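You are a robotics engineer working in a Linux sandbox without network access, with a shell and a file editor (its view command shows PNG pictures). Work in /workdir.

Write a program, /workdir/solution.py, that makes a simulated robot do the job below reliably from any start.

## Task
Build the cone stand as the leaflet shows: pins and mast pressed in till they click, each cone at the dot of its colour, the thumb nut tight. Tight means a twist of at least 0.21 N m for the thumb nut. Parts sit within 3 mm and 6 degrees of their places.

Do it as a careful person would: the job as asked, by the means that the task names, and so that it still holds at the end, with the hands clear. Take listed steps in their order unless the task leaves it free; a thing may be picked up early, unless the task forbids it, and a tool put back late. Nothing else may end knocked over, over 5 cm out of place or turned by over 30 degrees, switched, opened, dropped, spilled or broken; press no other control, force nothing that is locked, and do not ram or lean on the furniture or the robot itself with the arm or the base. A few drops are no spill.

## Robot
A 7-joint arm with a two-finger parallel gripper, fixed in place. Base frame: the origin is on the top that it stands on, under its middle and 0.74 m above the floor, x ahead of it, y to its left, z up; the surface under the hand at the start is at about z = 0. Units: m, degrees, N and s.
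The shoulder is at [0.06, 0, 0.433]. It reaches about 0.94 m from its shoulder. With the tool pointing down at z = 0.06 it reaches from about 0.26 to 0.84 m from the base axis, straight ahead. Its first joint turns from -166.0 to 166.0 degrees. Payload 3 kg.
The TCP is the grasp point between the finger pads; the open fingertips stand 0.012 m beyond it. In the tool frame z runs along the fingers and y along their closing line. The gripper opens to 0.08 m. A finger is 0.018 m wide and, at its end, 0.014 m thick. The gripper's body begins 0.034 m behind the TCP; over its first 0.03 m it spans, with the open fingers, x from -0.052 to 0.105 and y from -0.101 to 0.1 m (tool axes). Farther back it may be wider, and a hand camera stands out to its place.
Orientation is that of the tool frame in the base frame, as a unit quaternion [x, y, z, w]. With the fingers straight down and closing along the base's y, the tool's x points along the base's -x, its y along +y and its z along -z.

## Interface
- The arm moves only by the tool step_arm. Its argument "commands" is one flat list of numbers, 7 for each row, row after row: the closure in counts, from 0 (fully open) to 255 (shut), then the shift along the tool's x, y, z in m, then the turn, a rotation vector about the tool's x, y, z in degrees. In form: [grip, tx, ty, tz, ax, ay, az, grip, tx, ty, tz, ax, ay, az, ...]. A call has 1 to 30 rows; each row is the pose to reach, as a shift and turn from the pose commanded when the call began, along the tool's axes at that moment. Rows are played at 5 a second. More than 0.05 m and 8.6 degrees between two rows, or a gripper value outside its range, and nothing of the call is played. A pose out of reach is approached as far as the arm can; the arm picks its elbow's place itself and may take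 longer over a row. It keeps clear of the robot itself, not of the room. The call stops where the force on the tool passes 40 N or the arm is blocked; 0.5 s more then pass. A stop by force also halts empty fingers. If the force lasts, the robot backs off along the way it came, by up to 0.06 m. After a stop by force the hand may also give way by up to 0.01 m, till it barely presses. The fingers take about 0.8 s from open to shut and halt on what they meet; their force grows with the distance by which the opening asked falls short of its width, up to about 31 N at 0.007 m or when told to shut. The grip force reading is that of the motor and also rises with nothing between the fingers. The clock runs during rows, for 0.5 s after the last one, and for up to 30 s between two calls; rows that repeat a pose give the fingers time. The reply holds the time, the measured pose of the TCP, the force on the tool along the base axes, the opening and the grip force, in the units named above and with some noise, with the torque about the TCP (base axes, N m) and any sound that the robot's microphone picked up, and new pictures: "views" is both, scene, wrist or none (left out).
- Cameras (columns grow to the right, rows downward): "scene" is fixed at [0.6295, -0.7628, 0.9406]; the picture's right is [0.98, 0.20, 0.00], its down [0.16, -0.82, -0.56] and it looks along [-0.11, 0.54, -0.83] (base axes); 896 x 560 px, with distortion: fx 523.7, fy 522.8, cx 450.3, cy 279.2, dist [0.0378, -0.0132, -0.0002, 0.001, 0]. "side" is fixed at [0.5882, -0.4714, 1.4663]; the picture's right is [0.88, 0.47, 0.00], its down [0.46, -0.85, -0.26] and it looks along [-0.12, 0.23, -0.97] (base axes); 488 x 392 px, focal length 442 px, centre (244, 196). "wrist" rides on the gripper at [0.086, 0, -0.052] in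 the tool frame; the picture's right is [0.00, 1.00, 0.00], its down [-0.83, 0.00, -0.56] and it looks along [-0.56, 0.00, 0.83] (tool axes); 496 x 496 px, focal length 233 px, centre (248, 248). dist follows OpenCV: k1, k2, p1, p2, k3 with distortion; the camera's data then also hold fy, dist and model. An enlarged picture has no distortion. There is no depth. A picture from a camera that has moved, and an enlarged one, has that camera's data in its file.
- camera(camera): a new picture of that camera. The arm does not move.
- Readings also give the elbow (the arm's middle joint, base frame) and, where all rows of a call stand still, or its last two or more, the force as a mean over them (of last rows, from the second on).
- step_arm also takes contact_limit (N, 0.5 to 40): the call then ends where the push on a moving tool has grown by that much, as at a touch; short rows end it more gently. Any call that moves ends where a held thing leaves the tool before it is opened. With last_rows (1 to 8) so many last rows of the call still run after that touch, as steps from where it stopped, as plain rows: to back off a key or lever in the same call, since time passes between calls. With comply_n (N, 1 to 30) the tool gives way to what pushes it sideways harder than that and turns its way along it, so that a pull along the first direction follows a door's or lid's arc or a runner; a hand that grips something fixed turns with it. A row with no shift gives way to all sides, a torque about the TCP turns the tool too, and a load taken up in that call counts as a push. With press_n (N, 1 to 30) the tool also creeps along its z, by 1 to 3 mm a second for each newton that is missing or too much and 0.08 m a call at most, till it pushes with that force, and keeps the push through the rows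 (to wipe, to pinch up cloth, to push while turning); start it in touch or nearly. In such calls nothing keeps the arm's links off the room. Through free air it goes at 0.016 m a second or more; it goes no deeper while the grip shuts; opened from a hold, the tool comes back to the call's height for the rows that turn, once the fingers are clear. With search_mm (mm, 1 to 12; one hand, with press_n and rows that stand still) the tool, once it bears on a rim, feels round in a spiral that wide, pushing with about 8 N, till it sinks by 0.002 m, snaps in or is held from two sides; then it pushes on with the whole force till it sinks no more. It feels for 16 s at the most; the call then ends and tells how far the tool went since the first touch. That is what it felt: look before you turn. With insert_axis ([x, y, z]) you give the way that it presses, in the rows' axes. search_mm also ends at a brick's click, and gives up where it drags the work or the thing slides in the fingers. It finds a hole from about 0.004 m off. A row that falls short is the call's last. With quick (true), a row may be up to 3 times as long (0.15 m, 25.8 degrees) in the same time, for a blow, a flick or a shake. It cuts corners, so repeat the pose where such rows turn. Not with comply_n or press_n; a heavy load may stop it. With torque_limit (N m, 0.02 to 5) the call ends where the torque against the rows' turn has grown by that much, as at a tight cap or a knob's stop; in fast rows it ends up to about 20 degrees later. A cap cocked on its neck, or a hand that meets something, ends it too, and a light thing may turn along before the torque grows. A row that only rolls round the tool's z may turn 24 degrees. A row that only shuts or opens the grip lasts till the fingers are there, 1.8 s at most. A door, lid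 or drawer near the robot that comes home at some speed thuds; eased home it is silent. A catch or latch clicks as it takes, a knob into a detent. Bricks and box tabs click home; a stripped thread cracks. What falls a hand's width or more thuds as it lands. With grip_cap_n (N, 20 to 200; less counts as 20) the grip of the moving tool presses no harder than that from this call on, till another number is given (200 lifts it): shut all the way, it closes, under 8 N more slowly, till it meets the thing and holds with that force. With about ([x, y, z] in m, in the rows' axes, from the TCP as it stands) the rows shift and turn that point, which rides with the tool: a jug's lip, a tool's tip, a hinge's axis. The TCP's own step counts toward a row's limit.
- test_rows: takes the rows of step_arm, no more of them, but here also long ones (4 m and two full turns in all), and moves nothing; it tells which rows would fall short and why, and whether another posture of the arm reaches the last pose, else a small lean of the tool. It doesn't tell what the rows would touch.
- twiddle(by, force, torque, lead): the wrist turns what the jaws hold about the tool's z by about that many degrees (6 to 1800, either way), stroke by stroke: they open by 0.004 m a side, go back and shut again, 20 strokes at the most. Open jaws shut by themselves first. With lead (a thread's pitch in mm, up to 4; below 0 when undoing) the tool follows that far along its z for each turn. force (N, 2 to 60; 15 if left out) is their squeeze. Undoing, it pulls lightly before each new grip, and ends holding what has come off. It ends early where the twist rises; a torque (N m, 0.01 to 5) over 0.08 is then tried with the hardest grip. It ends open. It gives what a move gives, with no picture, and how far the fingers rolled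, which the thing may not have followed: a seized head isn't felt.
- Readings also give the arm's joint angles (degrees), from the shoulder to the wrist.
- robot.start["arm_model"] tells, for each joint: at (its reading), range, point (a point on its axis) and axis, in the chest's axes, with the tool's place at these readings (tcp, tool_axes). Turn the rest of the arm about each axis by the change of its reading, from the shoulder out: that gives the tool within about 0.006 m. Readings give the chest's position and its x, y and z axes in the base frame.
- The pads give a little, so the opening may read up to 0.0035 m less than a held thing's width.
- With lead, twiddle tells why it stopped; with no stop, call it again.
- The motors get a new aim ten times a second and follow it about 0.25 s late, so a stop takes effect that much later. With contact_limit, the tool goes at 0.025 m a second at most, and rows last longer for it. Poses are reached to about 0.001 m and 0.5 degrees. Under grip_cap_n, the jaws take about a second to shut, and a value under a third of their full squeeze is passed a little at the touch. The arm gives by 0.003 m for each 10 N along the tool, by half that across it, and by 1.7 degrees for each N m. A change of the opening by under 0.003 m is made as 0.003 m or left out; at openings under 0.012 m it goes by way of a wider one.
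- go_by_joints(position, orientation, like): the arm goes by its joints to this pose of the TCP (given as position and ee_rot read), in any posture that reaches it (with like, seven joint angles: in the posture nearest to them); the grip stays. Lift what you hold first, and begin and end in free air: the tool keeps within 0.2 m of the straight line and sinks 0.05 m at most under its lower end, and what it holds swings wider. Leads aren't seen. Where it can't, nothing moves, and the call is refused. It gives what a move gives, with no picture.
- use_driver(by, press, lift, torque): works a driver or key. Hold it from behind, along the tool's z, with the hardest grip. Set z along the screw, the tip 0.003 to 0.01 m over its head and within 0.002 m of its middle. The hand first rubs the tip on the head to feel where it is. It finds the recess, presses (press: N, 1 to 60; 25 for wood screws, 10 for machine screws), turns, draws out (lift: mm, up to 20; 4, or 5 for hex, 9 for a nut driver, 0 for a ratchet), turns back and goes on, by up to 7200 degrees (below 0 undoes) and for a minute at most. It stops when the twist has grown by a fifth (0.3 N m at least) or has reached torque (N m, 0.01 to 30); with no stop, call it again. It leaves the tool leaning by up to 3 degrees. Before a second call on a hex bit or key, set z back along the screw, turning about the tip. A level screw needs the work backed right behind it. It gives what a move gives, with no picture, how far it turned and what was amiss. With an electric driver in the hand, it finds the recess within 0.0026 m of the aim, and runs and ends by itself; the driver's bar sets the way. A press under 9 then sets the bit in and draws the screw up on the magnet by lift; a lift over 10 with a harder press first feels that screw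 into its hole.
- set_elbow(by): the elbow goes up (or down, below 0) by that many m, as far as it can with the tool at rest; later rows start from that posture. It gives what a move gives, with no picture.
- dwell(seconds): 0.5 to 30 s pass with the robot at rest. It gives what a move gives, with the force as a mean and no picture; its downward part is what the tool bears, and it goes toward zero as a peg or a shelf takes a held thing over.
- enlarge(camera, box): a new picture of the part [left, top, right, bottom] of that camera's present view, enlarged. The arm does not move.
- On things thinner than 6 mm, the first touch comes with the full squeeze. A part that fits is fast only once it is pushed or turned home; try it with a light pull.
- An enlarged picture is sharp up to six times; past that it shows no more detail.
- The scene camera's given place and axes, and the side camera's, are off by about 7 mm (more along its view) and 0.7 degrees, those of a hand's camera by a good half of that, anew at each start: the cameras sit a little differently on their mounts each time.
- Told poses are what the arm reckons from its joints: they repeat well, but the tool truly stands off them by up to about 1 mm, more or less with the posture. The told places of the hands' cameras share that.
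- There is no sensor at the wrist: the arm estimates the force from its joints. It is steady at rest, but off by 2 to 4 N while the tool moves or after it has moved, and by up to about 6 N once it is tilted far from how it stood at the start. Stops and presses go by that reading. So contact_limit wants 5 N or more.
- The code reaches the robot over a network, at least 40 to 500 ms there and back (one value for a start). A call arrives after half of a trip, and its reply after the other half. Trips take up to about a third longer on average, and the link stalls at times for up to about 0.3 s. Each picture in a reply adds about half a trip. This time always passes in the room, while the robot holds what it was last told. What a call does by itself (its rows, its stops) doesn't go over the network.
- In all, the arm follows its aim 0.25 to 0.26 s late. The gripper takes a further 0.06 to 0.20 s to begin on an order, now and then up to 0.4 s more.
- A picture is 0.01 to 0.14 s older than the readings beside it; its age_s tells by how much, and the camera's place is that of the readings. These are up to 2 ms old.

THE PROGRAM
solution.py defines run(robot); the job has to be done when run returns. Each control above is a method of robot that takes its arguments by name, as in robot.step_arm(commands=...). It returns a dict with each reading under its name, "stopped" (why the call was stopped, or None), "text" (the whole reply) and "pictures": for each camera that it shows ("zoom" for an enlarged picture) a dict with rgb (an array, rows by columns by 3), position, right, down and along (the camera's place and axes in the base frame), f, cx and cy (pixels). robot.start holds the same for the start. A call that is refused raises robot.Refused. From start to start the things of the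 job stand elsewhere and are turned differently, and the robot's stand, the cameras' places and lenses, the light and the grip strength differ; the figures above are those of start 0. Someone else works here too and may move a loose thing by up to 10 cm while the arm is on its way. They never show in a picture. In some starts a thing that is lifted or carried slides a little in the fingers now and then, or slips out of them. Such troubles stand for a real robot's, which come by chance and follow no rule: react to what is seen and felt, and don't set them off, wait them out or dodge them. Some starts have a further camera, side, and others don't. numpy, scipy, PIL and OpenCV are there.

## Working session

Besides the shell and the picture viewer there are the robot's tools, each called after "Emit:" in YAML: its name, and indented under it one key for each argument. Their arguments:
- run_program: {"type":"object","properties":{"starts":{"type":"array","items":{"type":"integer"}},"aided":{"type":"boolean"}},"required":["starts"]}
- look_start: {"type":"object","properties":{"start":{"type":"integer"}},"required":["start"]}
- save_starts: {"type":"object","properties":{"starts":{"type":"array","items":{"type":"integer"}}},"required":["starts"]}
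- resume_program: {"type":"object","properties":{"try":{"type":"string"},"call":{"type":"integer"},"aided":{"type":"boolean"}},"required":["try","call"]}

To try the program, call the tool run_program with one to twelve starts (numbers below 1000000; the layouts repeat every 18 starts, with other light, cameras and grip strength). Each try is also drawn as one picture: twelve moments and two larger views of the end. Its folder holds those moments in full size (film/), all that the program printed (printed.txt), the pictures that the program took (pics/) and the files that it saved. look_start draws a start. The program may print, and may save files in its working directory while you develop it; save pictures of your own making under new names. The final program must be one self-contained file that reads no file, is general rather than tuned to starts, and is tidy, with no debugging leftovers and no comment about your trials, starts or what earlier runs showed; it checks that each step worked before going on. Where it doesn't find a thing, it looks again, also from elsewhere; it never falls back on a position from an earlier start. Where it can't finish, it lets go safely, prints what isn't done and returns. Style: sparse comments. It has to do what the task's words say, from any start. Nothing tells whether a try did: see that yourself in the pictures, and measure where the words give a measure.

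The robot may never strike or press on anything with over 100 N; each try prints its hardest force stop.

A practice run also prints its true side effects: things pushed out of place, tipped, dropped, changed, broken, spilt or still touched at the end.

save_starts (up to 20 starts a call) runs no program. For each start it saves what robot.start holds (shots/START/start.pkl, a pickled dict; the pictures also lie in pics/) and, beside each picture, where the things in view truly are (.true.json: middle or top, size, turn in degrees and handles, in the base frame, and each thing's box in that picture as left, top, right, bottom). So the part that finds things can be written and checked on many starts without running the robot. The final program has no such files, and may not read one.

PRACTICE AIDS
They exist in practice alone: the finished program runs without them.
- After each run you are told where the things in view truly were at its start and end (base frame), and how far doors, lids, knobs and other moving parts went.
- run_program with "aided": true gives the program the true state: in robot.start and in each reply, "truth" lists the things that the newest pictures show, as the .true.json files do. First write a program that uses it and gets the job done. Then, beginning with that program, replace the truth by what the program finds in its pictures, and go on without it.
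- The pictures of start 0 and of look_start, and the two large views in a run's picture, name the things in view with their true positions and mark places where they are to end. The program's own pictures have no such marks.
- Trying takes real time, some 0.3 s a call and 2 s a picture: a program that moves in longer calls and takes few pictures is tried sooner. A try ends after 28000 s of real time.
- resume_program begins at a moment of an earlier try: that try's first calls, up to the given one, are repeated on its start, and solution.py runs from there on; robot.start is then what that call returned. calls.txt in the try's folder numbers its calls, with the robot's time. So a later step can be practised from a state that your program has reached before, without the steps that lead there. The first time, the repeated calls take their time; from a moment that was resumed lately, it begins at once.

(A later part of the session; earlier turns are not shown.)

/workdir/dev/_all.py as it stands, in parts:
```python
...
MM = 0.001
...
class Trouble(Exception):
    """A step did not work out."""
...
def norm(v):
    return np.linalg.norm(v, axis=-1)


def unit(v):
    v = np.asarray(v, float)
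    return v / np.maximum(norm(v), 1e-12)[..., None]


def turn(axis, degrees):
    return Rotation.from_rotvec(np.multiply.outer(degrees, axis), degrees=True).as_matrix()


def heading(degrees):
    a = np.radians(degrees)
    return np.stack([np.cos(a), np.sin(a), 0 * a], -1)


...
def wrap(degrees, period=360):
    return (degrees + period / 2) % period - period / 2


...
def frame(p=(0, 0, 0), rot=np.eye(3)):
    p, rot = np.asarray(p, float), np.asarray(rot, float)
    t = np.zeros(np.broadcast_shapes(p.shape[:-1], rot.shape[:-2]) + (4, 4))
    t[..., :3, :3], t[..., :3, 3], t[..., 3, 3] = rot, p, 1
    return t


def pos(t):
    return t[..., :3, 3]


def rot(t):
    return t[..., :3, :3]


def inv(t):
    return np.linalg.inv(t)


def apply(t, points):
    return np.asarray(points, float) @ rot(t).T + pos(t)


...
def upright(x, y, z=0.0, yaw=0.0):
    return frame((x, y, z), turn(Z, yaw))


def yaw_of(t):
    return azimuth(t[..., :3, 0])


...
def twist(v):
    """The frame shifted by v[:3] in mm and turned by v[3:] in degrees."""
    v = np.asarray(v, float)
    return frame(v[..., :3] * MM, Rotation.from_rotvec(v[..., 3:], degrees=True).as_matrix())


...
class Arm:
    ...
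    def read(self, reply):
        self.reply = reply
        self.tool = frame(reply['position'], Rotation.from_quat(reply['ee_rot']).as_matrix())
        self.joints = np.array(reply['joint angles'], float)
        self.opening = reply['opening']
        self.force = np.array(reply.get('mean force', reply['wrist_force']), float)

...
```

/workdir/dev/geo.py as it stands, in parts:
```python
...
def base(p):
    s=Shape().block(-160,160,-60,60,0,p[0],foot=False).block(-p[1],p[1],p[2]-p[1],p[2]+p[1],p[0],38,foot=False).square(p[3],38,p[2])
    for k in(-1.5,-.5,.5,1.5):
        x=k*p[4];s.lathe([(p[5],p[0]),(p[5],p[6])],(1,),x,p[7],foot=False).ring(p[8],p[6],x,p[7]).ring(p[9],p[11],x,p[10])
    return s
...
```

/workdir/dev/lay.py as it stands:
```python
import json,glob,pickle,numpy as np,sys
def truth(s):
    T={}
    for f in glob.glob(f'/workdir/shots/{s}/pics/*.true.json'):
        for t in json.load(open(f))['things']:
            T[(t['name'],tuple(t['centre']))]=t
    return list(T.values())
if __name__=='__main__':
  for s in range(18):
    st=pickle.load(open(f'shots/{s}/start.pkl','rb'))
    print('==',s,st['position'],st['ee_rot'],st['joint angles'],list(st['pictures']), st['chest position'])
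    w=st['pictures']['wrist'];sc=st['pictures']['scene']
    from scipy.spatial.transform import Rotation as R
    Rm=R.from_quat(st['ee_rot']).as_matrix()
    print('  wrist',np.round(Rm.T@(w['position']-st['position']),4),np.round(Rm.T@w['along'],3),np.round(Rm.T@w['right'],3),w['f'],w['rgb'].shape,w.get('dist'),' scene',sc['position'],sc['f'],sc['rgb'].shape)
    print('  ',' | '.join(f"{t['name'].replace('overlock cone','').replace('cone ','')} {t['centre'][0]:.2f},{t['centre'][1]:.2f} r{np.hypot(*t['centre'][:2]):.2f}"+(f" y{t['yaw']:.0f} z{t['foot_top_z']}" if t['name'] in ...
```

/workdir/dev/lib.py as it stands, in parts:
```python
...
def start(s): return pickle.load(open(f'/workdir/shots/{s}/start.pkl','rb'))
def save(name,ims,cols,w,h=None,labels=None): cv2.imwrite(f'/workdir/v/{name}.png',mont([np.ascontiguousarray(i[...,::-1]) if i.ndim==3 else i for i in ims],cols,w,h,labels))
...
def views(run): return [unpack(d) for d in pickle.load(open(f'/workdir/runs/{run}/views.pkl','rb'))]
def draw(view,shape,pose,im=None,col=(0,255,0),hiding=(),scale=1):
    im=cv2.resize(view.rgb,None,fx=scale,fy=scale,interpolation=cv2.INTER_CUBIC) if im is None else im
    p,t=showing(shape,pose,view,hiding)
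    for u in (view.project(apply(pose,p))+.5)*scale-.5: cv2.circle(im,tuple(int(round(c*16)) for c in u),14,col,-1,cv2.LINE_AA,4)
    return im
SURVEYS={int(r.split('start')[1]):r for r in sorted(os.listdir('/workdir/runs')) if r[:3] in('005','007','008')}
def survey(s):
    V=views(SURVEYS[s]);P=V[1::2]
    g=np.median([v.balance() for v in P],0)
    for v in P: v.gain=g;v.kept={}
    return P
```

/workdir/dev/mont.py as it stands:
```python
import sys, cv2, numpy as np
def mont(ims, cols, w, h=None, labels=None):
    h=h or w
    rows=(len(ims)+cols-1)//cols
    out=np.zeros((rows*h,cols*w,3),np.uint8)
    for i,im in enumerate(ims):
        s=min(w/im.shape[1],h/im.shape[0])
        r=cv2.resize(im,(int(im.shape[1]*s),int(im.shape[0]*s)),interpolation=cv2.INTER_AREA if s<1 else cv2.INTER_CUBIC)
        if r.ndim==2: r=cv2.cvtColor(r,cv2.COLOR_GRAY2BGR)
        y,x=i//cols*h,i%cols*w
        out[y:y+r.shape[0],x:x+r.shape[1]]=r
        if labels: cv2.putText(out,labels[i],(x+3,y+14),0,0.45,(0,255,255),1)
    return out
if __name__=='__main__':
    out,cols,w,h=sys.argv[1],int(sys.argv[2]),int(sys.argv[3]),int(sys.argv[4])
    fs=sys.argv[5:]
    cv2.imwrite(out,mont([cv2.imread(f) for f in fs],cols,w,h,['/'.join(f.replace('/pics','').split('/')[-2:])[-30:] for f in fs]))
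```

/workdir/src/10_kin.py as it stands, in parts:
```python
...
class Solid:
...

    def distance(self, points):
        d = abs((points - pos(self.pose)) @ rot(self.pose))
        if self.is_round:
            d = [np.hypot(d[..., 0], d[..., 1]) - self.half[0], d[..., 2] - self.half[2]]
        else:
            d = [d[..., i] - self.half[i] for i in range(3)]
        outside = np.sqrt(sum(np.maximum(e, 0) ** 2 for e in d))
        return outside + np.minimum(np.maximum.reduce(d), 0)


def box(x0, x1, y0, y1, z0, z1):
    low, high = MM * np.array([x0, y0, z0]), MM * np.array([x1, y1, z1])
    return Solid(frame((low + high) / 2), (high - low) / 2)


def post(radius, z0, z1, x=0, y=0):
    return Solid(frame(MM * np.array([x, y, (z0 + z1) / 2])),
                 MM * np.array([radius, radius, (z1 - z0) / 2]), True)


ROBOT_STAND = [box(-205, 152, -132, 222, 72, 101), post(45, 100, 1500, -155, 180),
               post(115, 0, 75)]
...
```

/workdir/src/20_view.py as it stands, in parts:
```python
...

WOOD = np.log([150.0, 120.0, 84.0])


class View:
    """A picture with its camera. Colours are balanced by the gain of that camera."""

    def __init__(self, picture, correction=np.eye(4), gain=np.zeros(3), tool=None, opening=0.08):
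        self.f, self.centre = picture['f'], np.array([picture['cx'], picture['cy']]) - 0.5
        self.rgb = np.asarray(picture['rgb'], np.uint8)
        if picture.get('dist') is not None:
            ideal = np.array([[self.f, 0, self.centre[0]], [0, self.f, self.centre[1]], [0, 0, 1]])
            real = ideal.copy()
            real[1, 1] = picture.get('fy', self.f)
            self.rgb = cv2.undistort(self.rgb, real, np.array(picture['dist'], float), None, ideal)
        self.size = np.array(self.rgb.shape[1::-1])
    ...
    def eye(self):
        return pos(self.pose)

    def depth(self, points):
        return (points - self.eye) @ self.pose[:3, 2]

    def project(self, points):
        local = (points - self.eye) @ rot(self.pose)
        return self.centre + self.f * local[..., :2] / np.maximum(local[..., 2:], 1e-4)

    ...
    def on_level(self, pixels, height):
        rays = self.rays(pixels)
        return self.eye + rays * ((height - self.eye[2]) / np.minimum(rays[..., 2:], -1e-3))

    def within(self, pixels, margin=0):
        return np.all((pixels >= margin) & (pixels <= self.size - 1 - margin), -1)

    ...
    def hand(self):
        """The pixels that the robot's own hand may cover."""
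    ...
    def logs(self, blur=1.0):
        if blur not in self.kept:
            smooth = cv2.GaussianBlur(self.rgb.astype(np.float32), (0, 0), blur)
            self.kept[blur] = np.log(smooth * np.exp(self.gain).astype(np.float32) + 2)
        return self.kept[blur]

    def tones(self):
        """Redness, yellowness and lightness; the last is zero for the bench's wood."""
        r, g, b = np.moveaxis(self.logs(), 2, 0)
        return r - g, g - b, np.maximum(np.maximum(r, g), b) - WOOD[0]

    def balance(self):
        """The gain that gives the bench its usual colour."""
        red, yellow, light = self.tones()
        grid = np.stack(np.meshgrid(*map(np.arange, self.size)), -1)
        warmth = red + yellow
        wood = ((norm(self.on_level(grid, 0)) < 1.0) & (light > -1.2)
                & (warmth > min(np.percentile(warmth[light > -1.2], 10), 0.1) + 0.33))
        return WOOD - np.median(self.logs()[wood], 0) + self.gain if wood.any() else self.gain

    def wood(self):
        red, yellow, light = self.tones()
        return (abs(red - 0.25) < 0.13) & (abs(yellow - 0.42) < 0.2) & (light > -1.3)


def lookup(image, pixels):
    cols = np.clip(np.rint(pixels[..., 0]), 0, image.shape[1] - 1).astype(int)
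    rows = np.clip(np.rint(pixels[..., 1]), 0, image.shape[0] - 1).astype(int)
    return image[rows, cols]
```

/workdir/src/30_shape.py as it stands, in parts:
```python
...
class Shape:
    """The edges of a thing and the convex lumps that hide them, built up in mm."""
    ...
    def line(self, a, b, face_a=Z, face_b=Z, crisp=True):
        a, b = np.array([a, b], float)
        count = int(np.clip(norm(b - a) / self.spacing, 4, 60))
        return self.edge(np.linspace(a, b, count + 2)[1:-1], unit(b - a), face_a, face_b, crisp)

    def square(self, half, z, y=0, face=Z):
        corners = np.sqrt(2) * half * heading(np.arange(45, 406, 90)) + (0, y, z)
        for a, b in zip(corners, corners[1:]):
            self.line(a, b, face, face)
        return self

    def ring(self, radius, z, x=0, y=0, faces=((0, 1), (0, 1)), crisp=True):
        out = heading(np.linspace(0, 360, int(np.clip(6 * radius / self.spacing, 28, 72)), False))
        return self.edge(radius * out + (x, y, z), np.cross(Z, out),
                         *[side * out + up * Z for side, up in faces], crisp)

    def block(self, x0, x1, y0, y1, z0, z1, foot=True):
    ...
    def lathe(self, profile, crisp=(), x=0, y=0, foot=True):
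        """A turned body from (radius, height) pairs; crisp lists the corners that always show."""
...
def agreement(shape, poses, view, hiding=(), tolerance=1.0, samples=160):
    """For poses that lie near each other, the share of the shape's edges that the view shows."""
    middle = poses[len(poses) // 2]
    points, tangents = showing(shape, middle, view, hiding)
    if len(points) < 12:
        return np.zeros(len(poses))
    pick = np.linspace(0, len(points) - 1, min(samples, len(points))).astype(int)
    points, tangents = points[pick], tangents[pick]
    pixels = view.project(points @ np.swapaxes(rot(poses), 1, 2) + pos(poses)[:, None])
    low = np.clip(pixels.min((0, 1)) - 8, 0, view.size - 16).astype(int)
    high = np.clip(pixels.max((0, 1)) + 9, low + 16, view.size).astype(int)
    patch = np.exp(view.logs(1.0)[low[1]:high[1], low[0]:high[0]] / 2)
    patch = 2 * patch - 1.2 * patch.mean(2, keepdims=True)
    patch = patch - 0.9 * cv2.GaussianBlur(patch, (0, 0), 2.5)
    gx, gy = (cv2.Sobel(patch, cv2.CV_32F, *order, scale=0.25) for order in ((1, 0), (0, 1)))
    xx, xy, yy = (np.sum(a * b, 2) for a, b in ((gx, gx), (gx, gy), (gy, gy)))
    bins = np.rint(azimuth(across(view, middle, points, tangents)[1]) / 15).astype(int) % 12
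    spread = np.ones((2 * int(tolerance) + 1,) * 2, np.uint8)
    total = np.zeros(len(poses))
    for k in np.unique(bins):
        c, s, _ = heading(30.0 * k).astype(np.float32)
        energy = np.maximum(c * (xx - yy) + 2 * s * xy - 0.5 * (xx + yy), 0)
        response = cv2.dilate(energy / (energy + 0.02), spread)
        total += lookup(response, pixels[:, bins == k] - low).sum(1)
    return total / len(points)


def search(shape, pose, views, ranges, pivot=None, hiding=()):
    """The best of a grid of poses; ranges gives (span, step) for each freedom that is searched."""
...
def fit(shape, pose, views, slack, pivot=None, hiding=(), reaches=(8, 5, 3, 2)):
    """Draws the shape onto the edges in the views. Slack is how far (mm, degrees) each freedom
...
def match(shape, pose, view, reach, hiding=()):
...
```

```bash
cd /workdir && cat > src/40_parts.py <<'E'

# ---------------------------------------------------------------- the parts of the kit, in mm

BOSSES, BOSS_Y, DOT_Y, SOCKET_Y = (-117, -39, 39, 117), -12, -50, 40
RACK_HOLES = (-45, -85, -125, -165)
THREADS = ('yellow', 'green', 'red', 'blue')


class Kind:
    """What a part looks like. It is sought by its colour in its sections at the given levels;
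    period is the turn after which it looks the same again, 0 for a round part."""

    def __init__(self, name, colour, shape, solids, levels, period=0):
        self.name, self.colour, self.shape, self.solids = name, colour, shape, solids
        self.levels, self.period = MM * np.array(levels), period
        self.corners = np.vstack([solid.corners() for solid in solids])
        self.radius = norm(self.corners[:, :2]).max()
        self.height = self.corners[:, 2].max()


class Thing:
    def __init__(self, kind, pose):
        self.kind, self.pose = kind, pose

    @property
    def solids(self):
        return [solid.moved(self.pose) for solid in self.kind.solids]


def solids_of(things):
    return [solid for thing in things for solid in thing.solids]


def base_shape():
    shape = Shape().block(-160, 160, -60, 60, 0, 9, foot=False)
    shape.block(-13, 13, SOCKET_Y - 13, SOCKET_Y + 13, 10, 38, foot=False).square(8.77, 38, SOCKET_Y)
    for x in BOSSES:
        shape.lathe([(16, 10), (16, 26)], (1,), x, BOSS_Y, foot=False)
        shape.ring(5.64, 26, x, BOSS_Y).ring(4.08, 24.5, x, BOSS_Y).ring(6.9, 10.15, x, DOT_Y)
    return shape


def with_pin(shape, x=0, z=0):
    return shape.lathe([(2.7, z), (4, z + 1.5), (4, z + 98.5), (2.7, z + 100)], (3,), x)


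def with_mast(shape, z=0):
    shape.block(-7, 7, -7, 7, z, z + 180).block(-5, 5, -5, 5, z + 180, z + 199.5, foot=False)
    return shape.lathe([(3, z + 199.5), (3, z + 217.4), (1.9, z + 219)], (2,), foot=False)


def rack_shape(filled):
    shape = Shape(3).block(-195, 25, -28, 28, 0, 35, foot=False)
    for x in RACK_HOLES * filled:
        with_pin(shape, x, 5)
    return with_mast(shape, 5) if filled else shape


def guide_shape():
    shape = Shape().block(-12, 12, -12, 12, 0, 20).square(5.2, 18.5)
    shape.block(-8, 8, -45, -11, 0, 9).block(-130, 130, -60, -44, 0, 9)
    for x in BOSSES:
        shape.ring(2.8, 9, x, -52)
    return shape


def cone_shape():
    shape = Shape().lathe([(24.6, 4.8), (27, 7.8), (22.4, 99), (19.5, 103)])
    return shape.lathe([(10, 103), (10, 110)], (0, 1)).ring(6.9, 110)


def leaflet_shape():
    shape, corners = Shape(), [(-212, 0, 4), (212, 0, 4), (212, 163, 249), (-212, 163, 249)]
    for a, b in zip(corners, np.roll(corners, 1, 0)):
        shape.line(a, b)
    return shape


BASE = Kind('base', 'pale', base_shape(),
            [box(-160, 160, -60, 60, 0, 10), box(-13, 13, SOCKET_Y - 13, SOCKET_Y + 13, 10, 38)]
            + [post(16, 10, 26, x, BOSS_Y) for x in BOSSES], [8], 360)
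LEAFLET = Kind('leaflet', 'pale', leaflet_shape(),
               [box(-213, 213, 0, 12, 0, 300).moved(frame(-2 * MM * Y, turn(X, -33.6))),
                box(-213, 213, 160, 205, 0, 235), box(-213, 213, 80, 160, 0, 115)], [10], 360)
RACK = Kind('rack', 'steel', rack_shape(False), [box(-195, 25, -28, 28, 0, 35)], [], 360)
FULL_RACK = Kind('rack with the pins and the mast', 'steel', rack_shape(True),
                 RACK.solids + [box(-7, 7, -7, 7, 35, 224)] + [post(4, 35, 105, x) for x in RACK_HOLES],
                 [45, 60, 75, 90, 100], 360)
PIN = Kind('pin', 'steel', with_pin(Shape()), [post(4, 0, 100)], [40, 55, 70, 85, 95])
MAST = Kind('mast', 'steel', with_mast(Shape()),
            [box(-7, 7, -7, 7, 0, 180), box(-5, 5, -5, 5, 180, 199.5), post(3, 199.5, 219)],
            [50, 80, 110, 140, 170], 90)
SEAT = Kind('seat', 'pale',
            Shape().lathe([(28, 0), (28, 4)], (1,)).lathe([(15, 4), (15, 18), (9, 28)], (2,), foot=False)
            .ring(4.35, 28), [post(28, 0, 4), post(15, 4, 20), post(12, 20, 28)], [3])
CONES = [Kind(f'{colour} cone', colour, cone_shape(),
              [post(27, 0, 50), post(24.8, 50, 103), post(10, 103, 110)], [15, 55, 90])
         for colour in THREADS]
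GUIDE = Kind('thread guide', 'black', guide_shape(),
             [box(-12, 12, -12, 12, 0, 20), box(-8, 8, -44, -12, 0, 9), box(-130, 130, -60, -44, 0, 9)],
             [6], 360)
WASHER = Kind('washer', 'orange', Shape().lathe([(11, 0), (11, 8)], (1,)).ring(3.3, 7),
              [post(11, 0, 8)], [4])
NUT = Kind('thumb nut', 'brass', Shape().lathe([(13.7, 4), (13.7, 14)], (1,)).ring(3.2, 14),
           [post(8.5, 0, 4), post(14, 4, 14)], [9])

E
python - <<'E'
import re
p='/workdir/src/10_kin.py';s=open(p).read()
s=s.replace('''    def distance(self, points):
        d = abs(''','''    def corners(self):
        around = heading(np.arange(0, 360, 30)) if self.is_round else np.sign(heading([45, 135, 225, 315]))
        return apply(self.pose, np.vstack([around - Z, around + Z]) * self.half)

    def distance(self, points):
        d = abs(''')
open(p,'w').write(s)
p='/workdir/src/20_view.py';s=open(p).read()
s=s.replace('''WOOD = np.log([150.0, 120.0, 84.0])
''','''WOOD = np.log([150.0, 120.0, 84.0])
# Ranges of redness, yellowness and lightness.
COLOURS = {
    'wood': [(0.12, 0.38), (0.22, 0.62), (-1.3, 9)],
    'pale': [(-0.07, 0.09), (-0.05, 0.17), (-0.75, 9)],
    'black': [(-0.2, 0.1), (-0.25, 0.14), (-9, -0.4)],
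    'yellow': [(0.1, 0.4), (0.85, 9), (-1.2, 9)],
    'green': [(-9, -0.45), (0.2, 9), (-1.8, 9)],
    'red': [(0.75, 9), (-0.6, 0.25), (-1.6, 9)],
    'blue': [(-9, -0.1), (-9, -0.4), (-1.6, 9)],
    'orange': [(0.4, 1.0), (0.35, 9), (-1.2, 9)],
    'brass': [(0.05, 0.42), (0.62, 9), (-1.8, 9)],
}
''')
s=s.replace('''    def wood(self):
        red, yellow, light = self.tones()
        return (abs(red - 0.25) < 0.13) & (abs(yellow - 0.42) < 0.2) & (light > -1.3)
''','''    def coloured(self, colour):
        """How much each pixel looks like that colour. Steel mirrors the bench, so it is told
        by its sharp upright edges."""
        if colour not in self.kept:
            if colour == 'steel':
                xx, xy, yy = crispness(self.logs())
                rays = self.rays(self.grid())
                dx, dy = np.moveaxis(unit((np.cross(rays, Z) @ rot(self.pose))[..., :2]), 2, 0)
                mask = cv2.dilate(edginess(xx, xy, yy, dx * dx - dy * dy, 2 * dx * dy), np.ones((5, 5)))
            else:
                mask = np.all([(low < tone) & (tone < high)
                               for tone, (low, high) in zip(self.tones(), COLOURS[colour])], 0)
            self.kept[colour] = mask.astype(np.float32)
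        return self.kept[colour]

    def covered(self, solids):
        mask = np.zeros(self.rgb.shape[:2], np.uint8)
        for corners in (solid.corners() for solid in solids):
            if self.depth(corners).min() > 0.01:
                cv2.fillConvexPoly(mask, cv2.convexHull(self.project(corners).astype(np.int32)), 1)
        return (cv2.dilate(mask, np.ones((7, 7))) > 0) | self.hand()


def crispness(logs):
    """Products of the slopes of a picture's fine detail."""
    patch = np.exp(logs / 2)
    patch = 2 * patch - 1.2 * patch.mean(2, keepdims=True)
    patch = patch - 0.9 * cv2.GaussianBlur(patch, (0, 0), 2.5)
    gx, gy = (cv2.Sobel(patch, cv2.CV_32F, *order, scale=0.25) for order in ((1, 0), (0, 1)))
    return [np.sum(a * b, 2) for a, b in ((gx, gx), (gx, gy), (gy, gy))]


def edginess(xx, xy, yy, cosine, sine):
    """From 0 to 1, for edges whose normal has this cosine and sine of twice its angle."""
    energy = np.maximum(cosine * (xx - yy) + 2 * sine * xy - 0.5 * (xx + yy), 0)
    return (energy / (energy + 0.02)).astype(np.float32)
''')
s=s.replace('''        grid = np.stack(np.meshgrid(*map(np.arange, self.size)), -1)
''','').replace("self.on_level(grid, 0)","self.on_level(self.grid(), 0)")
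s=s.replace('''    def within(self''','''    def grid(self):
        return np.stack(np.meshgrid(*map(np.arange, self.size)), -1)

    def within(self''')
open(p,'w').write(s)
p='/workdir/src/30_shape.py';s=open(p).read()
a=s.index("    patch = np.exp(view.logs(1.0)");b=s.index("    bins = np.rint(")
s=s[:a]+"    slopes = crispness(view.logs()[low[1]:high[1], low[0]:high[0]])\n"+s[b:]
a=s.index("        c, s, _ = heading(30.0");b=s.index("        total += lookup")
s=s[:a]+"        response = cv2.dilate(edginess(*slopes, *heading(30.0 * k)[:2].tolist()), spread)\n"+s[b:]
open(p,'w').write(s)
E
cat > src/45_find.py <<'E'

# ---------------------------------------------------------------- finding things

class Patch:
    """A rectangle on the bench."""

    def __init__(self, pose, half):
        self.pose, self.half = pose, np.asarray(half, float)

    def cells(self, size, level=0.0):
        x, y = np.meshgrid(*(size * np.arange(-n, n + 1) for n in (self.half / size).astype(int)))
        return apply(self.pose, np.stack([x, y, np.full_like(x, level)], -1))


def find_bench(views):
    """The wooden top; its y points away from the robot, to the wall."""
    cells = Patch(np.eye(4), (1.3, 1.3)).cells(0.01)
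    wood = np.any([(lookup(v.coloured('wood'), v.project(cells)) > 0) & v.sees(cells) for v in views], 0)
    labels = ndimage.label(ndimage.binary_opening(wood, iterations=2))[0]
    wood = (labels > 0) & (np.bincount(labels.ravel())[labels] > 300)
    if not wood.any():
        raise Trouble('the bench is not in view')
    middle, sides, yaw = cv2.minAreaRect(cells[wood][:, :2].astype(np.float32))
    yaw += 90 * (sides[0] < sides[1])
    yaw += 180 * (heading(yaw + 90)[:2] @ middle < 0)
    return Patch(upright(*middle, 0, yaw), (max(sides) / 2, min(sides) / 2))


def guesses(kind, views, patch, known, count):
    """The poses on the patch at which the views show most of a part's colour."""
    size = np.clip(kind.radius / 60, 2 * MM, 4 * MM)
    band = np.clip(kind.radius / 2, 6 * MM, 15 * MM)
    free = [~view.covered(known) for view in views]
    charts = []
    for level in kind.levels:
        cells = patch.cells(size, level)
        shown, seen = 0, 0.1
        for view, clear in zip(views, free):
            pixels = view.project(cells)
            sees = view.within(pixels) & lookup(clear, pixels)
            shown, seen = shown + sees * lookup(view.coloured(kind.colour), pixels), seen + sees
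        charts.append((shown / seen).astype(np.float32))
    found = []
    for yaw in np.arange(0, kind.period or 1, 3.0):
        merit = 0
        for level, chart in zip(kind.levels, charts):
            around = Patch(upright(0, 0, 0, -yaw), [kind.radius + band] * 2).cells(size, level)
            solids = kind.solids[:1] if kind is LEAFLET else kind.solids
            away = np.min([solid.distance(around) for solid in solids], 0)
            inside, rim = away < MM, (away > band / 3) & (away < band)
            merit = merit + cv2.filter2D(chart, -1, inside / inside.sum() - 0.8 * rim / rim.sum(),
                                         borderType=cv2.BORDER_CONSTANT) / len(charts)
        peaks = (merit > 0.08) & (merit == cv2.dilate(merit, np.ones((9, 9))))
        found += [(m, x, y, yaw + yaw_of(patch.pose)) for m, (x, y, _) in zip(merit[peaks], cells[peaks])]
    best = []
    for _, x, y, yaw in sorted(found, reverse=True):
        if len(best) < count and all(np.hypot(x - a, y - b) > 0.02 or abs(wrap(yaw - c)) > 12
                                     for a, b, c in best):
            best.append((x, y, yaw))
    return [upright(x, y, 0, yaw) for x, y, yaw in best]


def settle(kind, pose, views, hiding, span=8):
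    """Fits a part that stands within span mm of the pose."""
    ranges = {0: (span, span / 6), 1: (span, span / 6)}
    if kind.period:
        ranges[5] = (span / 2.5, span / 12)
    pose = search(kind.shape, pose, views, ranges, hiding=hiding)
    return fit(kind.shape, pose, views, (3, 3, 0, 0, 0, 2 * bool(kind.period)), hiding=hiding, reaches=(5, 3, 2))


def find(kind, views, patch, known, count=1):
    """The poses of up to count parts of a kind, the surest first."""
    tried = [settle(kind, pose, views, known) for pose in guesses(kind, views, patch, known, count + 4)]
    found = []
    for pose, score in sorted(tried, key=lambda result: -result[1]):
        if all(norm(pos(pose) - pos(other)) > kind.radius or kind.period for other, _ in found):
            found.append((pose, score))
    return found


def calibrate(views, base, hiding=()):
    """The correction of the hand camera's mount that makes all views of the base agree,
    and the pose of the base."""
    matches = []
    for view in views:
        pose, score = settle(BASE, base, [view], hiding, 12)
        found = match(BASE.shape, pose, view, 3, hiding)
        if score > 0.4 and found and len(found.points) > 150:
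            matches.append(found)
    if not matches:
        raise Trouble('the base does not show clearly')
    spread = np.array([10, 10, 0, 0, 0, 3] + [4, 4, 5, 0.4, 0.4, 0.4]
                      + [0.3, 0.3, 0.3, 0.03, 0.03, 0.03] * len(matches))

    def errors(state):
        moved, correction, *wobbles = twist((state * spread).reshape(-1, 6))
        for found, wobble in zip(matches, wobbles):
            found.view.pose = found.view.told @ correction @ wobble
        misses = np.concatenate([found.errors(base @ moved) * found.strength for found in matches])
        return np.concatenate([0.5 * np.sign(misses) * np.sqrt(np.log1p(misses ** 2)), state])

    moved, correction = twist((least_squares(errors, 0 * spread).x * spread).reshape(-1, 6))[:2]
    for view in views:
        view.pose = view.told @ correction
    return correction, base @ moved

E
cat > dev/t_find.py <<'E'
exec(open('/workdir/dev/lib.py').read())
NAMES={'cone stand base':BASE,'cone seat':SEAT,'thread guide':GUIDE,'thick washer':WASHER,'square mast':FULL_RACK,'thumb nut':NUT,**{f'{c} overlock cone':k for c,k in zip(THREADS,CONES)}}
def tposes(s,kind):
    return [upright(*t['centre'][:2],0,t['yaw'])@frame(24*MM*Y*(kind is GUIDE)) for t in truth(s) if NAMES.get(t['name']) is kind]
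def one(s):
    t0=time.time();P=survey(s);sc=start(s)['pictures']['scene'];v=View(sc,gain=View(sc).balance())
    bench=find_bench([v,views(SURVEYS[s])[0]])
    known=ROBOT_STAND[:1];out=f'{s:2d} ';things=[]
    G=guesses(BASE,P,bench,known,4)
    sc=[sum(settle(BASE,g,[v],known,12)[1]**2 for v in P) for g in G]
    corr,b=calibrate(P,G[np.argmax(sc)])
    out+=f'{np.round(sc,1)} c{np.round(pos(corr)/MM,1)}\n    '
    for kind,n in [(BASE,1),(LEAFLET,1)]+[(c,1) for c in CONES]+[(GUIDE,1),(SEAT,4),(FULL_RACK,1),(WASHER,1),(NUT,1)]:
        F=find(kind,P,bench,known,n);T=tposes(s,kind)
        err=max([min([norm(pos(t)-pos(p)) for p,_ in F[:n]]+[9]) for t in T]+[0])
        out+=f"{kind.name[:4]} {' '.join('%.0f'%(100*x) for _,x in F[n-1:n+1])}{' E%.0f'%(err*1e3) if err>.0016 else ''}|"
        things+=[Thing(kind,p) for p,_ in F[:n]];known=ROBOT_STAND[:1]+solids_of(things)
    pickle.dump((bench.pose,bench.half,[(t.kind.name,t.pose) for t in things]),open(f'/workdir/dev/found_{s}.pkl','wb'))
    ims=[]
    for v in P:
        im=v.rgb.copy()
        for t in things: draw(v,t.kind.shape,t.pose,im)
        ims.append(im)
    save(f'find{s}',ims,2,900,600)
    return out+f' nut r{norm(pos(things[-1].pose)):.2f} {time.time()-t0:.0f}s'
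if __name__=='__main__':
    from multiprocessing import Pool
    cv2.setNumThreads(1)
    with Pool(2,maxtasksperchild=1) as p:
        for o in p.imap(one,[int(a) for a in sys.argv[1:]] or sorted(SURVEYS)): print(o,flush=True)
E
OMP_NUM_THREADS=1 python dev/t_find.py 5 1
```

```text
 5 [0.2 1.2 0.2 0.1] c[ 3.1 -3.1  4.9]
    base 79 29|leaf 68 30|yell 92 10 E2|gree 87 E2|red  91 21 E2|blue 91 21 E2|thre 85 55|seat 85 18|rack 79 60|wash 87|thum 89| nut r0.73 19s
 1 [1.1 1.2 0.2 0.2] c[ 3.  -3.8 -8.1]
    base 54 16 E4|leaf 60 50|yell 51 6 E4|gree 46 E3|red  42 14|blue 41 14|thre 49 32 E2|seat 52 18 E5|rack 38 16 E170|wash 55 28 E4|thum 46 36| nut r0.60 19s
```

```bash
cd /workdir && python - <<'E'
p='/workdir/src/45_find.py';s=open(p).read()
a=s.index("def calibrate");b=s.index("    if not matches:")
s=s[:a]+'''def sightings(views, base):
    """The edges of the base in each view that shows it well, were the camera ever so far off."""
    matches = []
    for view in views:
        pose = search(BASE.shape, base, [view], {0: (15, 3), 1: (15, 3), 5: (4, 1)})
        pose, score = fit(BASE.shape, pose, [view], (5, 5, 8, 0.5, 0.5, 2))
        found = match(BASE.shape, pose, view, 2)
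        if score > 0.55 and found and len(found.points) > 200:
            matches.append(found)
    return matches


def calibrate(views, bases):
    """The correction of the hand camera's mount that makes the views agree about the base."""
    base, matches = max(((base, sightings(views, base)) for base in bases),
                        key=lambda pair: sum(found.strength.sum() for found in pair[1]))
'''+s[b:]
open(p,'w').write(s)
p='/workdir/dev/t_find.py';s=open(p).read()
s=s.replace("    sc=[sum(settle(BASE,g,[v],known,12)[1]**2 for v in P) for g in G]\n","").replace("G[np.argmax(sc)]","G").replace("{np.round(sc,1)} c{np.round(pos(corr)/MM,1)}\\n    ","")
open(p,'w').write(s)
E
OMP_NUM_THREADS=1 python dev/t_find.py
```

```text
 0 base 79 28|leaf 72 46|yell 81 6|gree 88|red  78|blue 86|thre 81 50|seat 81 15|rack 73 53|wash 90 40|thum 83| nut r0.65 19s
 1 base 72 26|leaf 59 55|yell 77 7|gree 74|red  68|blue 81 13|thre 75 53|seat 79 17|rack 48 43 E170|wash 87 28|thum 73 35| nut r0.60 18s
 2 base 81 19|leaf 46 46|yell 94 11 E2|gree 88|red  86 17 E2|blue 92|thre 89 59|seat 85 21 E2|rack 19 18 E717|wash 92 38|thum 78 37| nut r0.80 19s
 3 base 83 30|leaf 54 31|yell 93 11 E2|gree 94|red  93 19|blue 93|thre 90 63 E2|seat 83 17 E2|rack 58 20 E170|wash 92 32 E2|thum 87 44| nut r0.60 19s
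 4 base 77 26|leaf 48 23|yell 81 9|gree 79|red  79 13|blue 88|thre 77 51|seat 74 12|rack 72 50|wash 86 41|thum 82| nut r0.63 18s
 5 base 78 30|leaf 68 30|yell 92 10 E2|gree 86 E2|red  91 19 E2|blue 91 18 E2|thre 84 55|seat 85 19|rack 78 59|wash 87|thum 88| nut r0.73 18s
 6 base 74 25|leaf 72 27|yell 66 6 E2|gree 70 E2|red  72 17 E3|blue 78 E2|thre 75 48|seat 74 16|rack 78 52|wash 90|thum 68| nut r0.78 19s
 7 base 78 29|leaf 78 57|yell 92 8|gree 92|red  91 17|blue 93|thre 88 58|seat 84 18|rack 81 58|wash 90 19|thum 94| nut r0.70 19s
 8 base 75 28 E2|leaf 51 48|yell 72 10 E2|gree 85 E2|red  72 E3|blue 85 13 E2|thre 74 51 E2|seat 81 20 E2|rack 21 18 E583|wash 89 36 E2|thum 79 51| nut r0.59 19s
 9 base 79 28|leaf 68 67|yell 84 8|gree 87|red  85 15|blue 88|thre 86 59|seat 82 33|rack 54 45 E171|wash 90 28|thum 84 41| nut r0.65 18s
10 base 79 26|leaf 68 46|yell 89 7 E2|gree 91|red  90 15 E2|blue 94 E2|thre 87 56|seat 77 13|rack 69 46|wash 83 31|thum 90| nut r0.65 18s
11 base 76 26|leaf 71 54|yell 84 4|gree 87|red  84|blue 92 9|thre 83 57|seat 81 27|rack 78 59|wash 90 28|thum 87| nut r0.54 18s
12 base 81 30|leaf 58 57|yell 86 5|gree 91|red  92|blue 92 8|thre 88 61|seat 83 15|rack 75 50|wash 94 29|thum 90 13| nut r0.59 18s
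13 base 77 28|leaf 70 66|yell 84 8|gree 80|red  80|blue 87 17|thre 83 55|seat 80 23|rack 78 58|wash 81 58|thum 85 29| nut r0.57 19s
14 base 82 27|leaf 70 52|yell 93 8|gree 95|red  91 13|blue 97|thre 87 59|seat 87 26|rack 58 46 E170|wash 98 53|thum 92 37| nut r0.78 18s
15 base 82 26|leaf 65 35|yell 89 8|gree 89|red  89|blue 91|thre 87 69|seat 83 14|rack 75 51|wash 92|thum 88| nut r0.69 18s
16 base 79 27|leaf 74 49|yell 86 6|gree 89|red  83 10 E2|blue 91|thre 88 59|seat 83 23 E2|rack 75 56 E2|wash 88 30|thum 86| nut r0.62 19s
17 base 77 28|leaf 50 43|yell 86 18|gree 85|red  86 19|blue 91|thre 81 58|seat 81 18|rack 21 20 E484|wash 91 39|thum 86 42| nut r0.72 19s
```

```bash
cd /workdir && cat > /tmp/a.py <<'E'
exec(open('/workdir/dev/t_find.py').read().split("def one")[0])
ims=[]
for s in (2,8,17):
    P=survey(s)
    for v in P[:2]:
        ims+=[v.rgb,np.repeat((v.coloured('steel')*255).astype(np.uint8)[...,None],3,2)]
save('a',ims,4,450,300)
E
python /tmp/a.py
```

```text
(no output)
```

View /workdir/v/a.png

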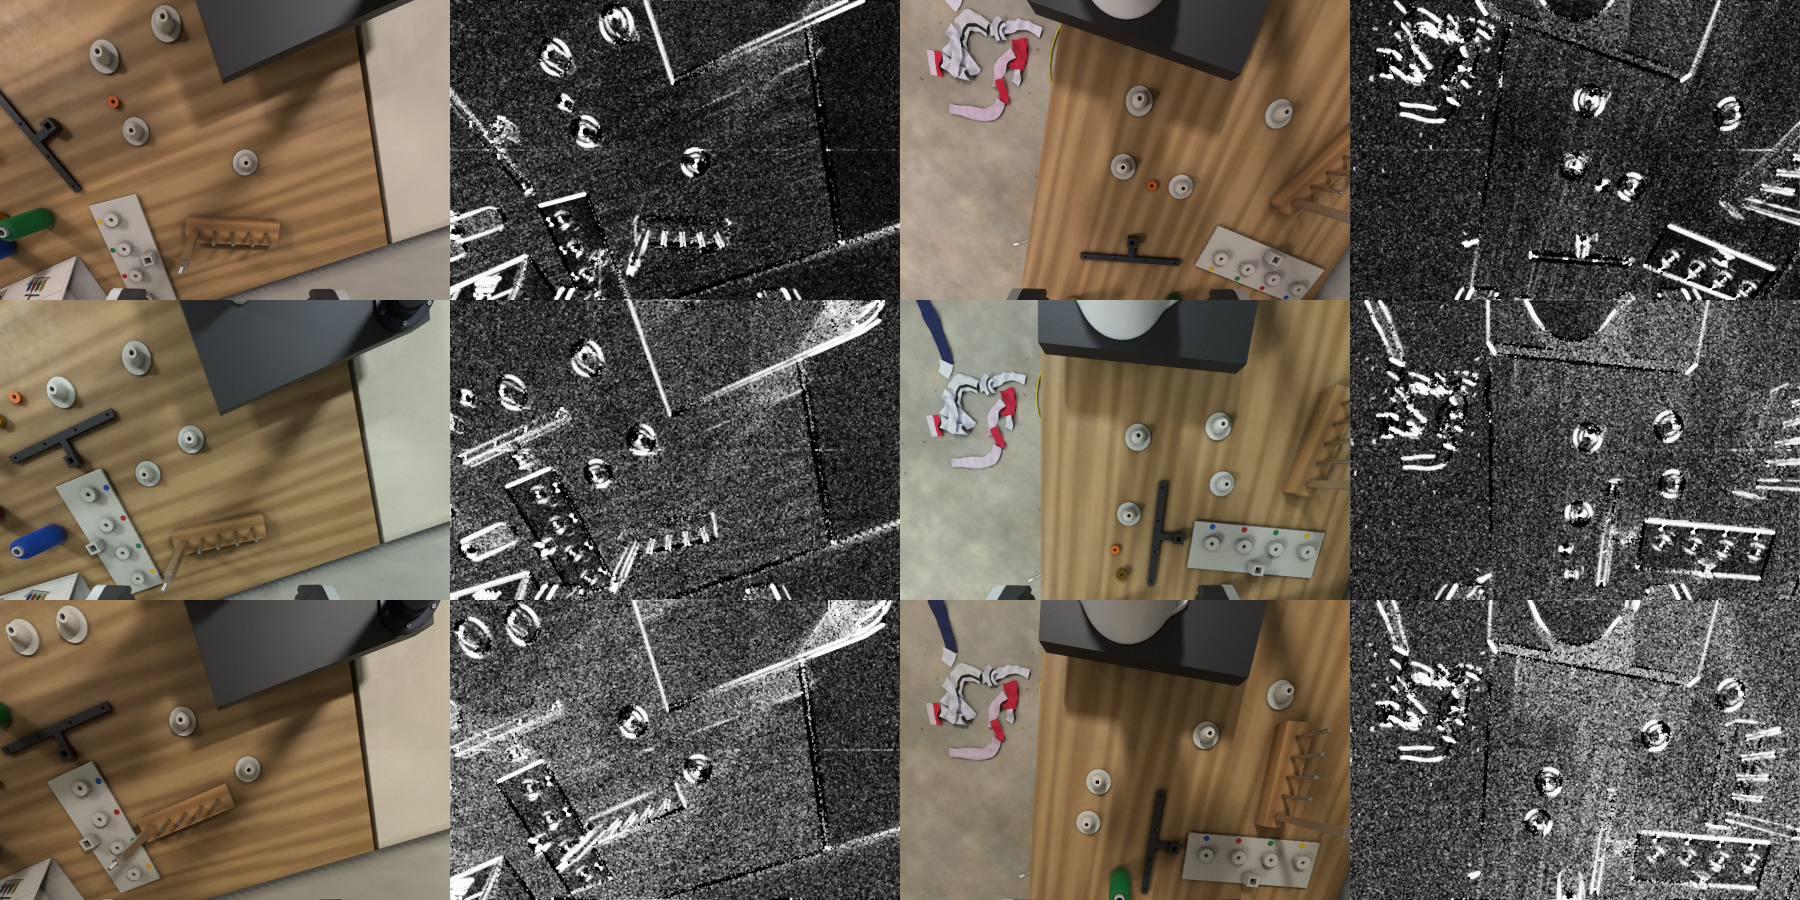

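```bash
cd /workdir && python dev/mont.py v/a.png 2 900 600 v/find2.png v/find8.png v/find17.png v/find4.png
```

```text
(no output)
```

View /workdir/v/a.png

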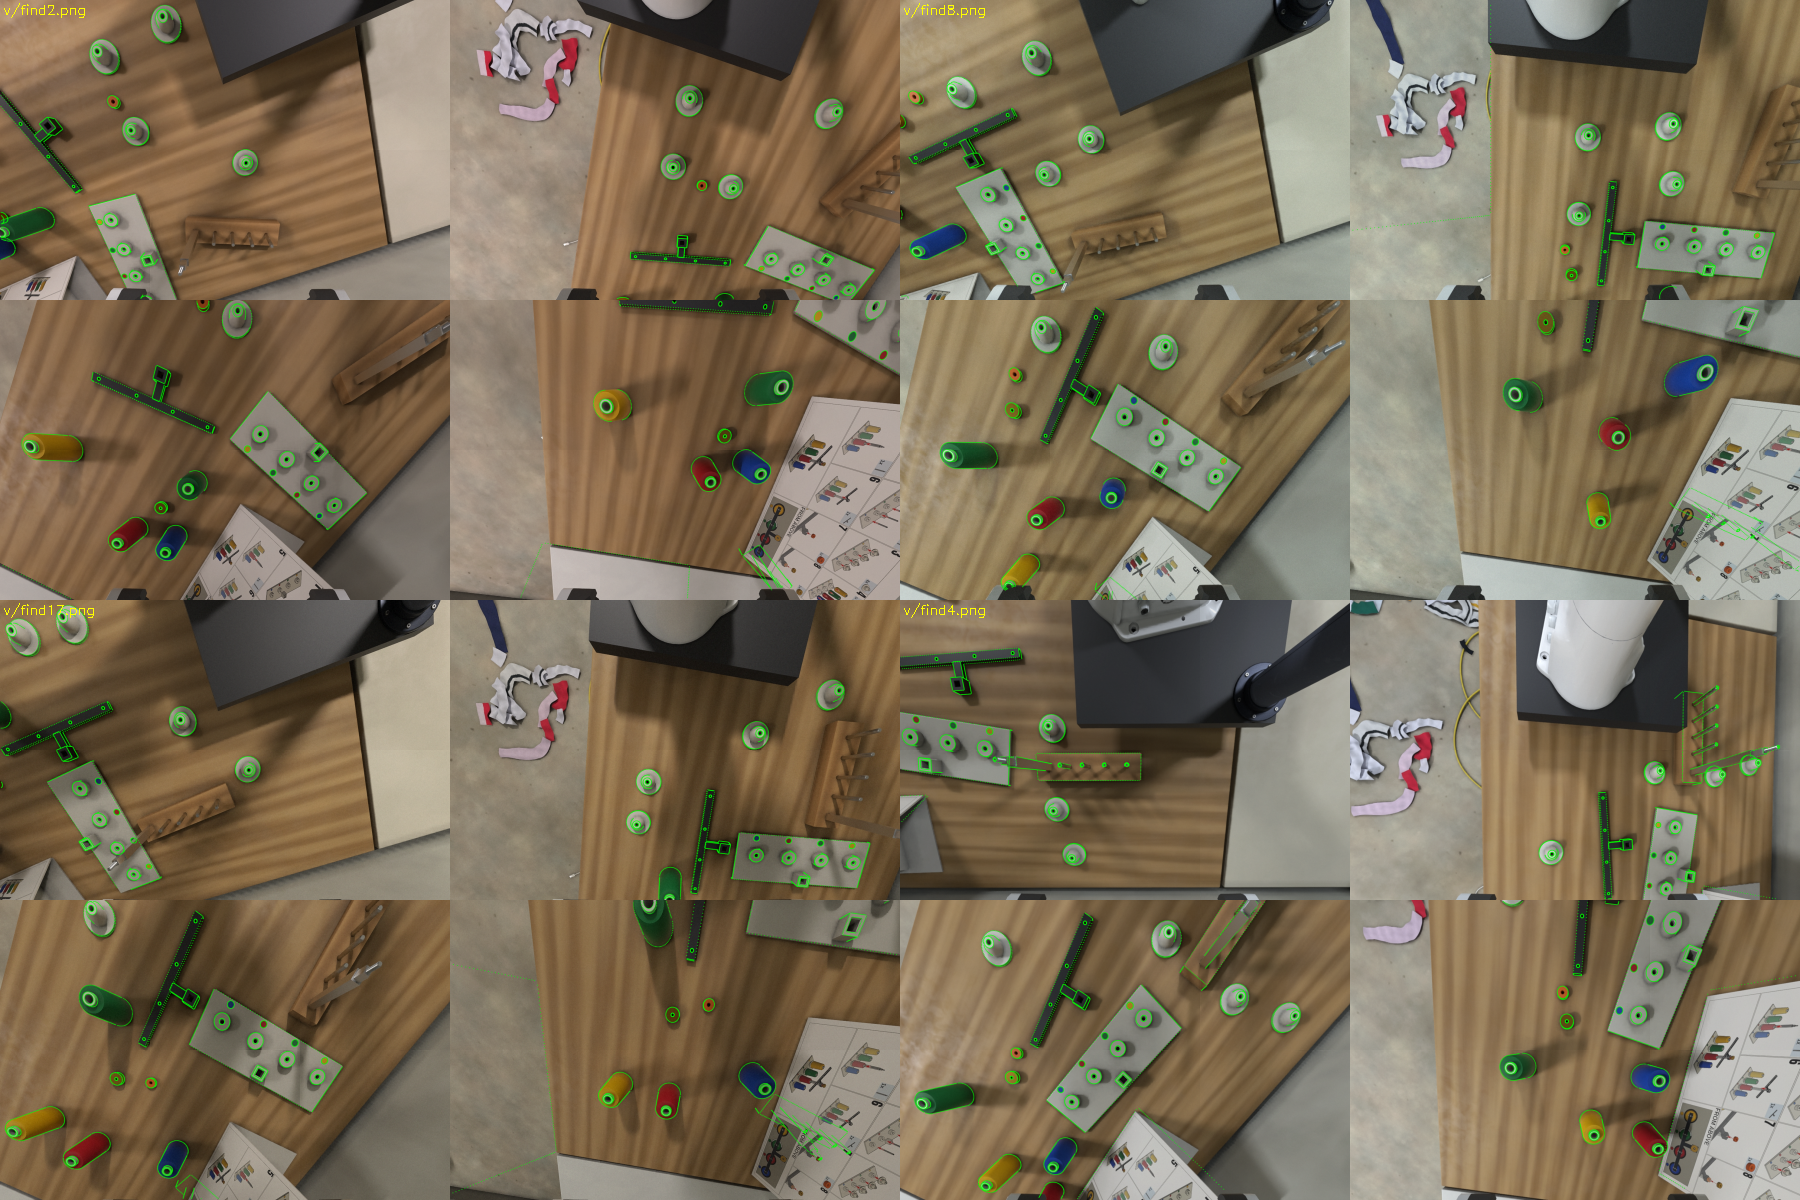

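```bash
cd /workdir && python - <<'E'
p='/workdir/src/20_view.py';s=open(p).read()
s=s.replace("xx, xy, yy = crispness(self.logs())\n","xx, xy, yy = (cv2.GaussianBlur(a, (0, 0), 2) for a in crispness(self.logs()))\n")
s=s.replace("return [np.sum(a * b, 2) for a, b","return [cv2.GaussianBlur(np.sum(a * b, 2), (0, 0), 0.8) for a, b")
s=s.replace("energy / (energy + 0.02)","energy / (energy + 0.012)")
open(p,'w').write(s)
p='/workdir/src/40_parts.py';s=open(p).read()
s=s.replace("RACK.solids + [box(-7, 7, -7, 7, 35, 224)] + [post(4, 35, 105, x) for x in RACK_HOLES],\n                 [45, 60, 75, 90, 100]","RACK.solids + [post(5, 35, 224)] + [post(4, 35, 105, x) for x in RACK_HOLES],\n                 [45, 60, 75, 90, 100, 210]")
open(p,'w').write(s)
p='/workdir/src/45_find.py';s=open(p).read()
s=s.replace('''    tried = [settle(kind, pose, views, known) for pose in guesses(kind, views, patch, known, count + 4)]
''','''    poses = guesses(kind, views, patch, known, count + (7 if kind.period else 4))
    if kind is LEAFLET:
        poses = [search(kind.shape, pose, views, {0: (60, 3), 1: (9, 3), 5: (3, 0.75)}, hiding=known)
                 for pose in poses]
    tried = [settle(kind, pose, views, known) for pose in poses]
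''')
open(p,'w').write(s)
p='/workdir/dev/t_find.py';s=open(p).read()
s=s.replace("[(BASE,1),(LEAFLET,1)]+[(c,1) for c in CONES]+[","[(BASE,1)]+[(c,1) for c in CONES]+[(LEAFLET,1),").replace("find(kind,P,bench,","find(kind,P,Patch(bench.pose,bench.half-.07*(kind is LEAFLET)),")
s=s.replace('''        out+=f"{kind''','''        if kind is LEAFLET: out+=f"{np.round(pos(inv(bench.pose)@F[0][0])[:2],2)} {yaw_of(inv(bench.pose)@F[0][0]):.0f} "
        if kind not in CONES or F[0][1]<.6: out+=f"{kind''')
open(p,'w').write(s)
E
OMP_NUM_THREADS=1 python dev/t_find.py
```

```text
 0 base 79 28|[0.28 0.15] 7 leaf 72 46|thre 81 50|seat 81 15|rack 73 14|wash 90 40|thum 83| nut r0.65 25s
 1 base 72 26|[0.25 0.21] -1 leaf 71 47|thre 75 53|seat 79 10|rack 70 48|wash 87 25|thum 73 23| nut r0.60 23s
 2 base 81 27|[0.33 0.18] 2 leaf 68 67|thre 89 59|seat 85 21 E2|rack 78 51|wash 92 31|thum 78 18| nut r0.80 24s
 3 base 83 30|[0.33 0.19] 3 leaf 64 48|thre 90 63 E2|seat 83 9 E2|rack 80 59|wash 92 27 E2|thum 87| nut r0.60 24s
 4 base 77 26|[0.36 0.17] 2 leaf 64 64|thre 77 51|seat 74 22|rack 72 50|wash 86 41|thum 82| nut r0.63 23s
 5 base 78 46|[0.24 0.15] -1 leaf 68 42|thre 84 55|seat 85 19|rack 78 59|wash 87 25|thum 88| nut r0.73 25s
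 6 base 74 25|[0.38 0.15] -0 leaf 72 72|thre 75 48|seat 74 16|rack 78 52|wash 90|thum 68| nut r0.78 24s
 7 base 77 29|[0.28 0.19] 2 leaf 78 41|thre 88 58|seat 84 19|rack 81 58|wash 90 19|thum 94| nut r0.70 24s
 8 base 75 28 E2|[0.35 0.2 ] -4 leaf 77 77|thre 74 50 E2|seat 81 25 E2|rack 71 50|wash 89 28 E2|thum 79 23| nut r0.59 26s
 9 base 79 28|[0.37 0.16] 6 leaf 64 50|thre 86 59|seat 82 31|rack 76 54|wash 90 28|thum 84| nut r0.65 24s
10 base 79 26|[0.36 0.15] 4 leaf 68 38|thre 87 56|seat 77 14|rack 70 46|wash 83 31|thum 90| nut r0.65 22s
11 base 76 26|[0.28 0.14] 0 leaf 70 38|thre 83 57|seat 81 26|rack 78 59|wash 90 24|thum 87| nut r0.54 24s
12 base 81 30|[0.2  0.17] -0 leaf 57 52|thre 88 61|seat 83 10|rack 76 50|wash 94 29|thum 90 20| nut r0.59 23s
13 base 77 28|[0.28 0.16] -2 leaf 70 39|thre 83 55|seat 80 20|rack 79 58|wash 81 41|thum 85| nut r0.57 23s
14 base 82 27|[0.25 0.16] 7 leaf 70 70|thre 87 59|seat 87 16|rack 79 58|wash 98 34|thum 92| nut r0.78 23s
15 base 82 26|[0.35 0.17] 2 leaf 63 62|thre 87 69|seat 83 19|rack 75 51|wash 92|thum 88| nut r0.69 23s
16 base 79 27|[0.3  0.15] -5 leaf 74 74|thre 88 59|seat 83 23 E2|rack 75 56 E2|wash 88 25|thum 86| nut r0.62 23s
17 base 77 28|[0.38 0.19] 5 leaf 75 74|thre 81 58|seat 81 20|rack 78 63|wash 91 39|thum 86| nut r0.72 24s
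```

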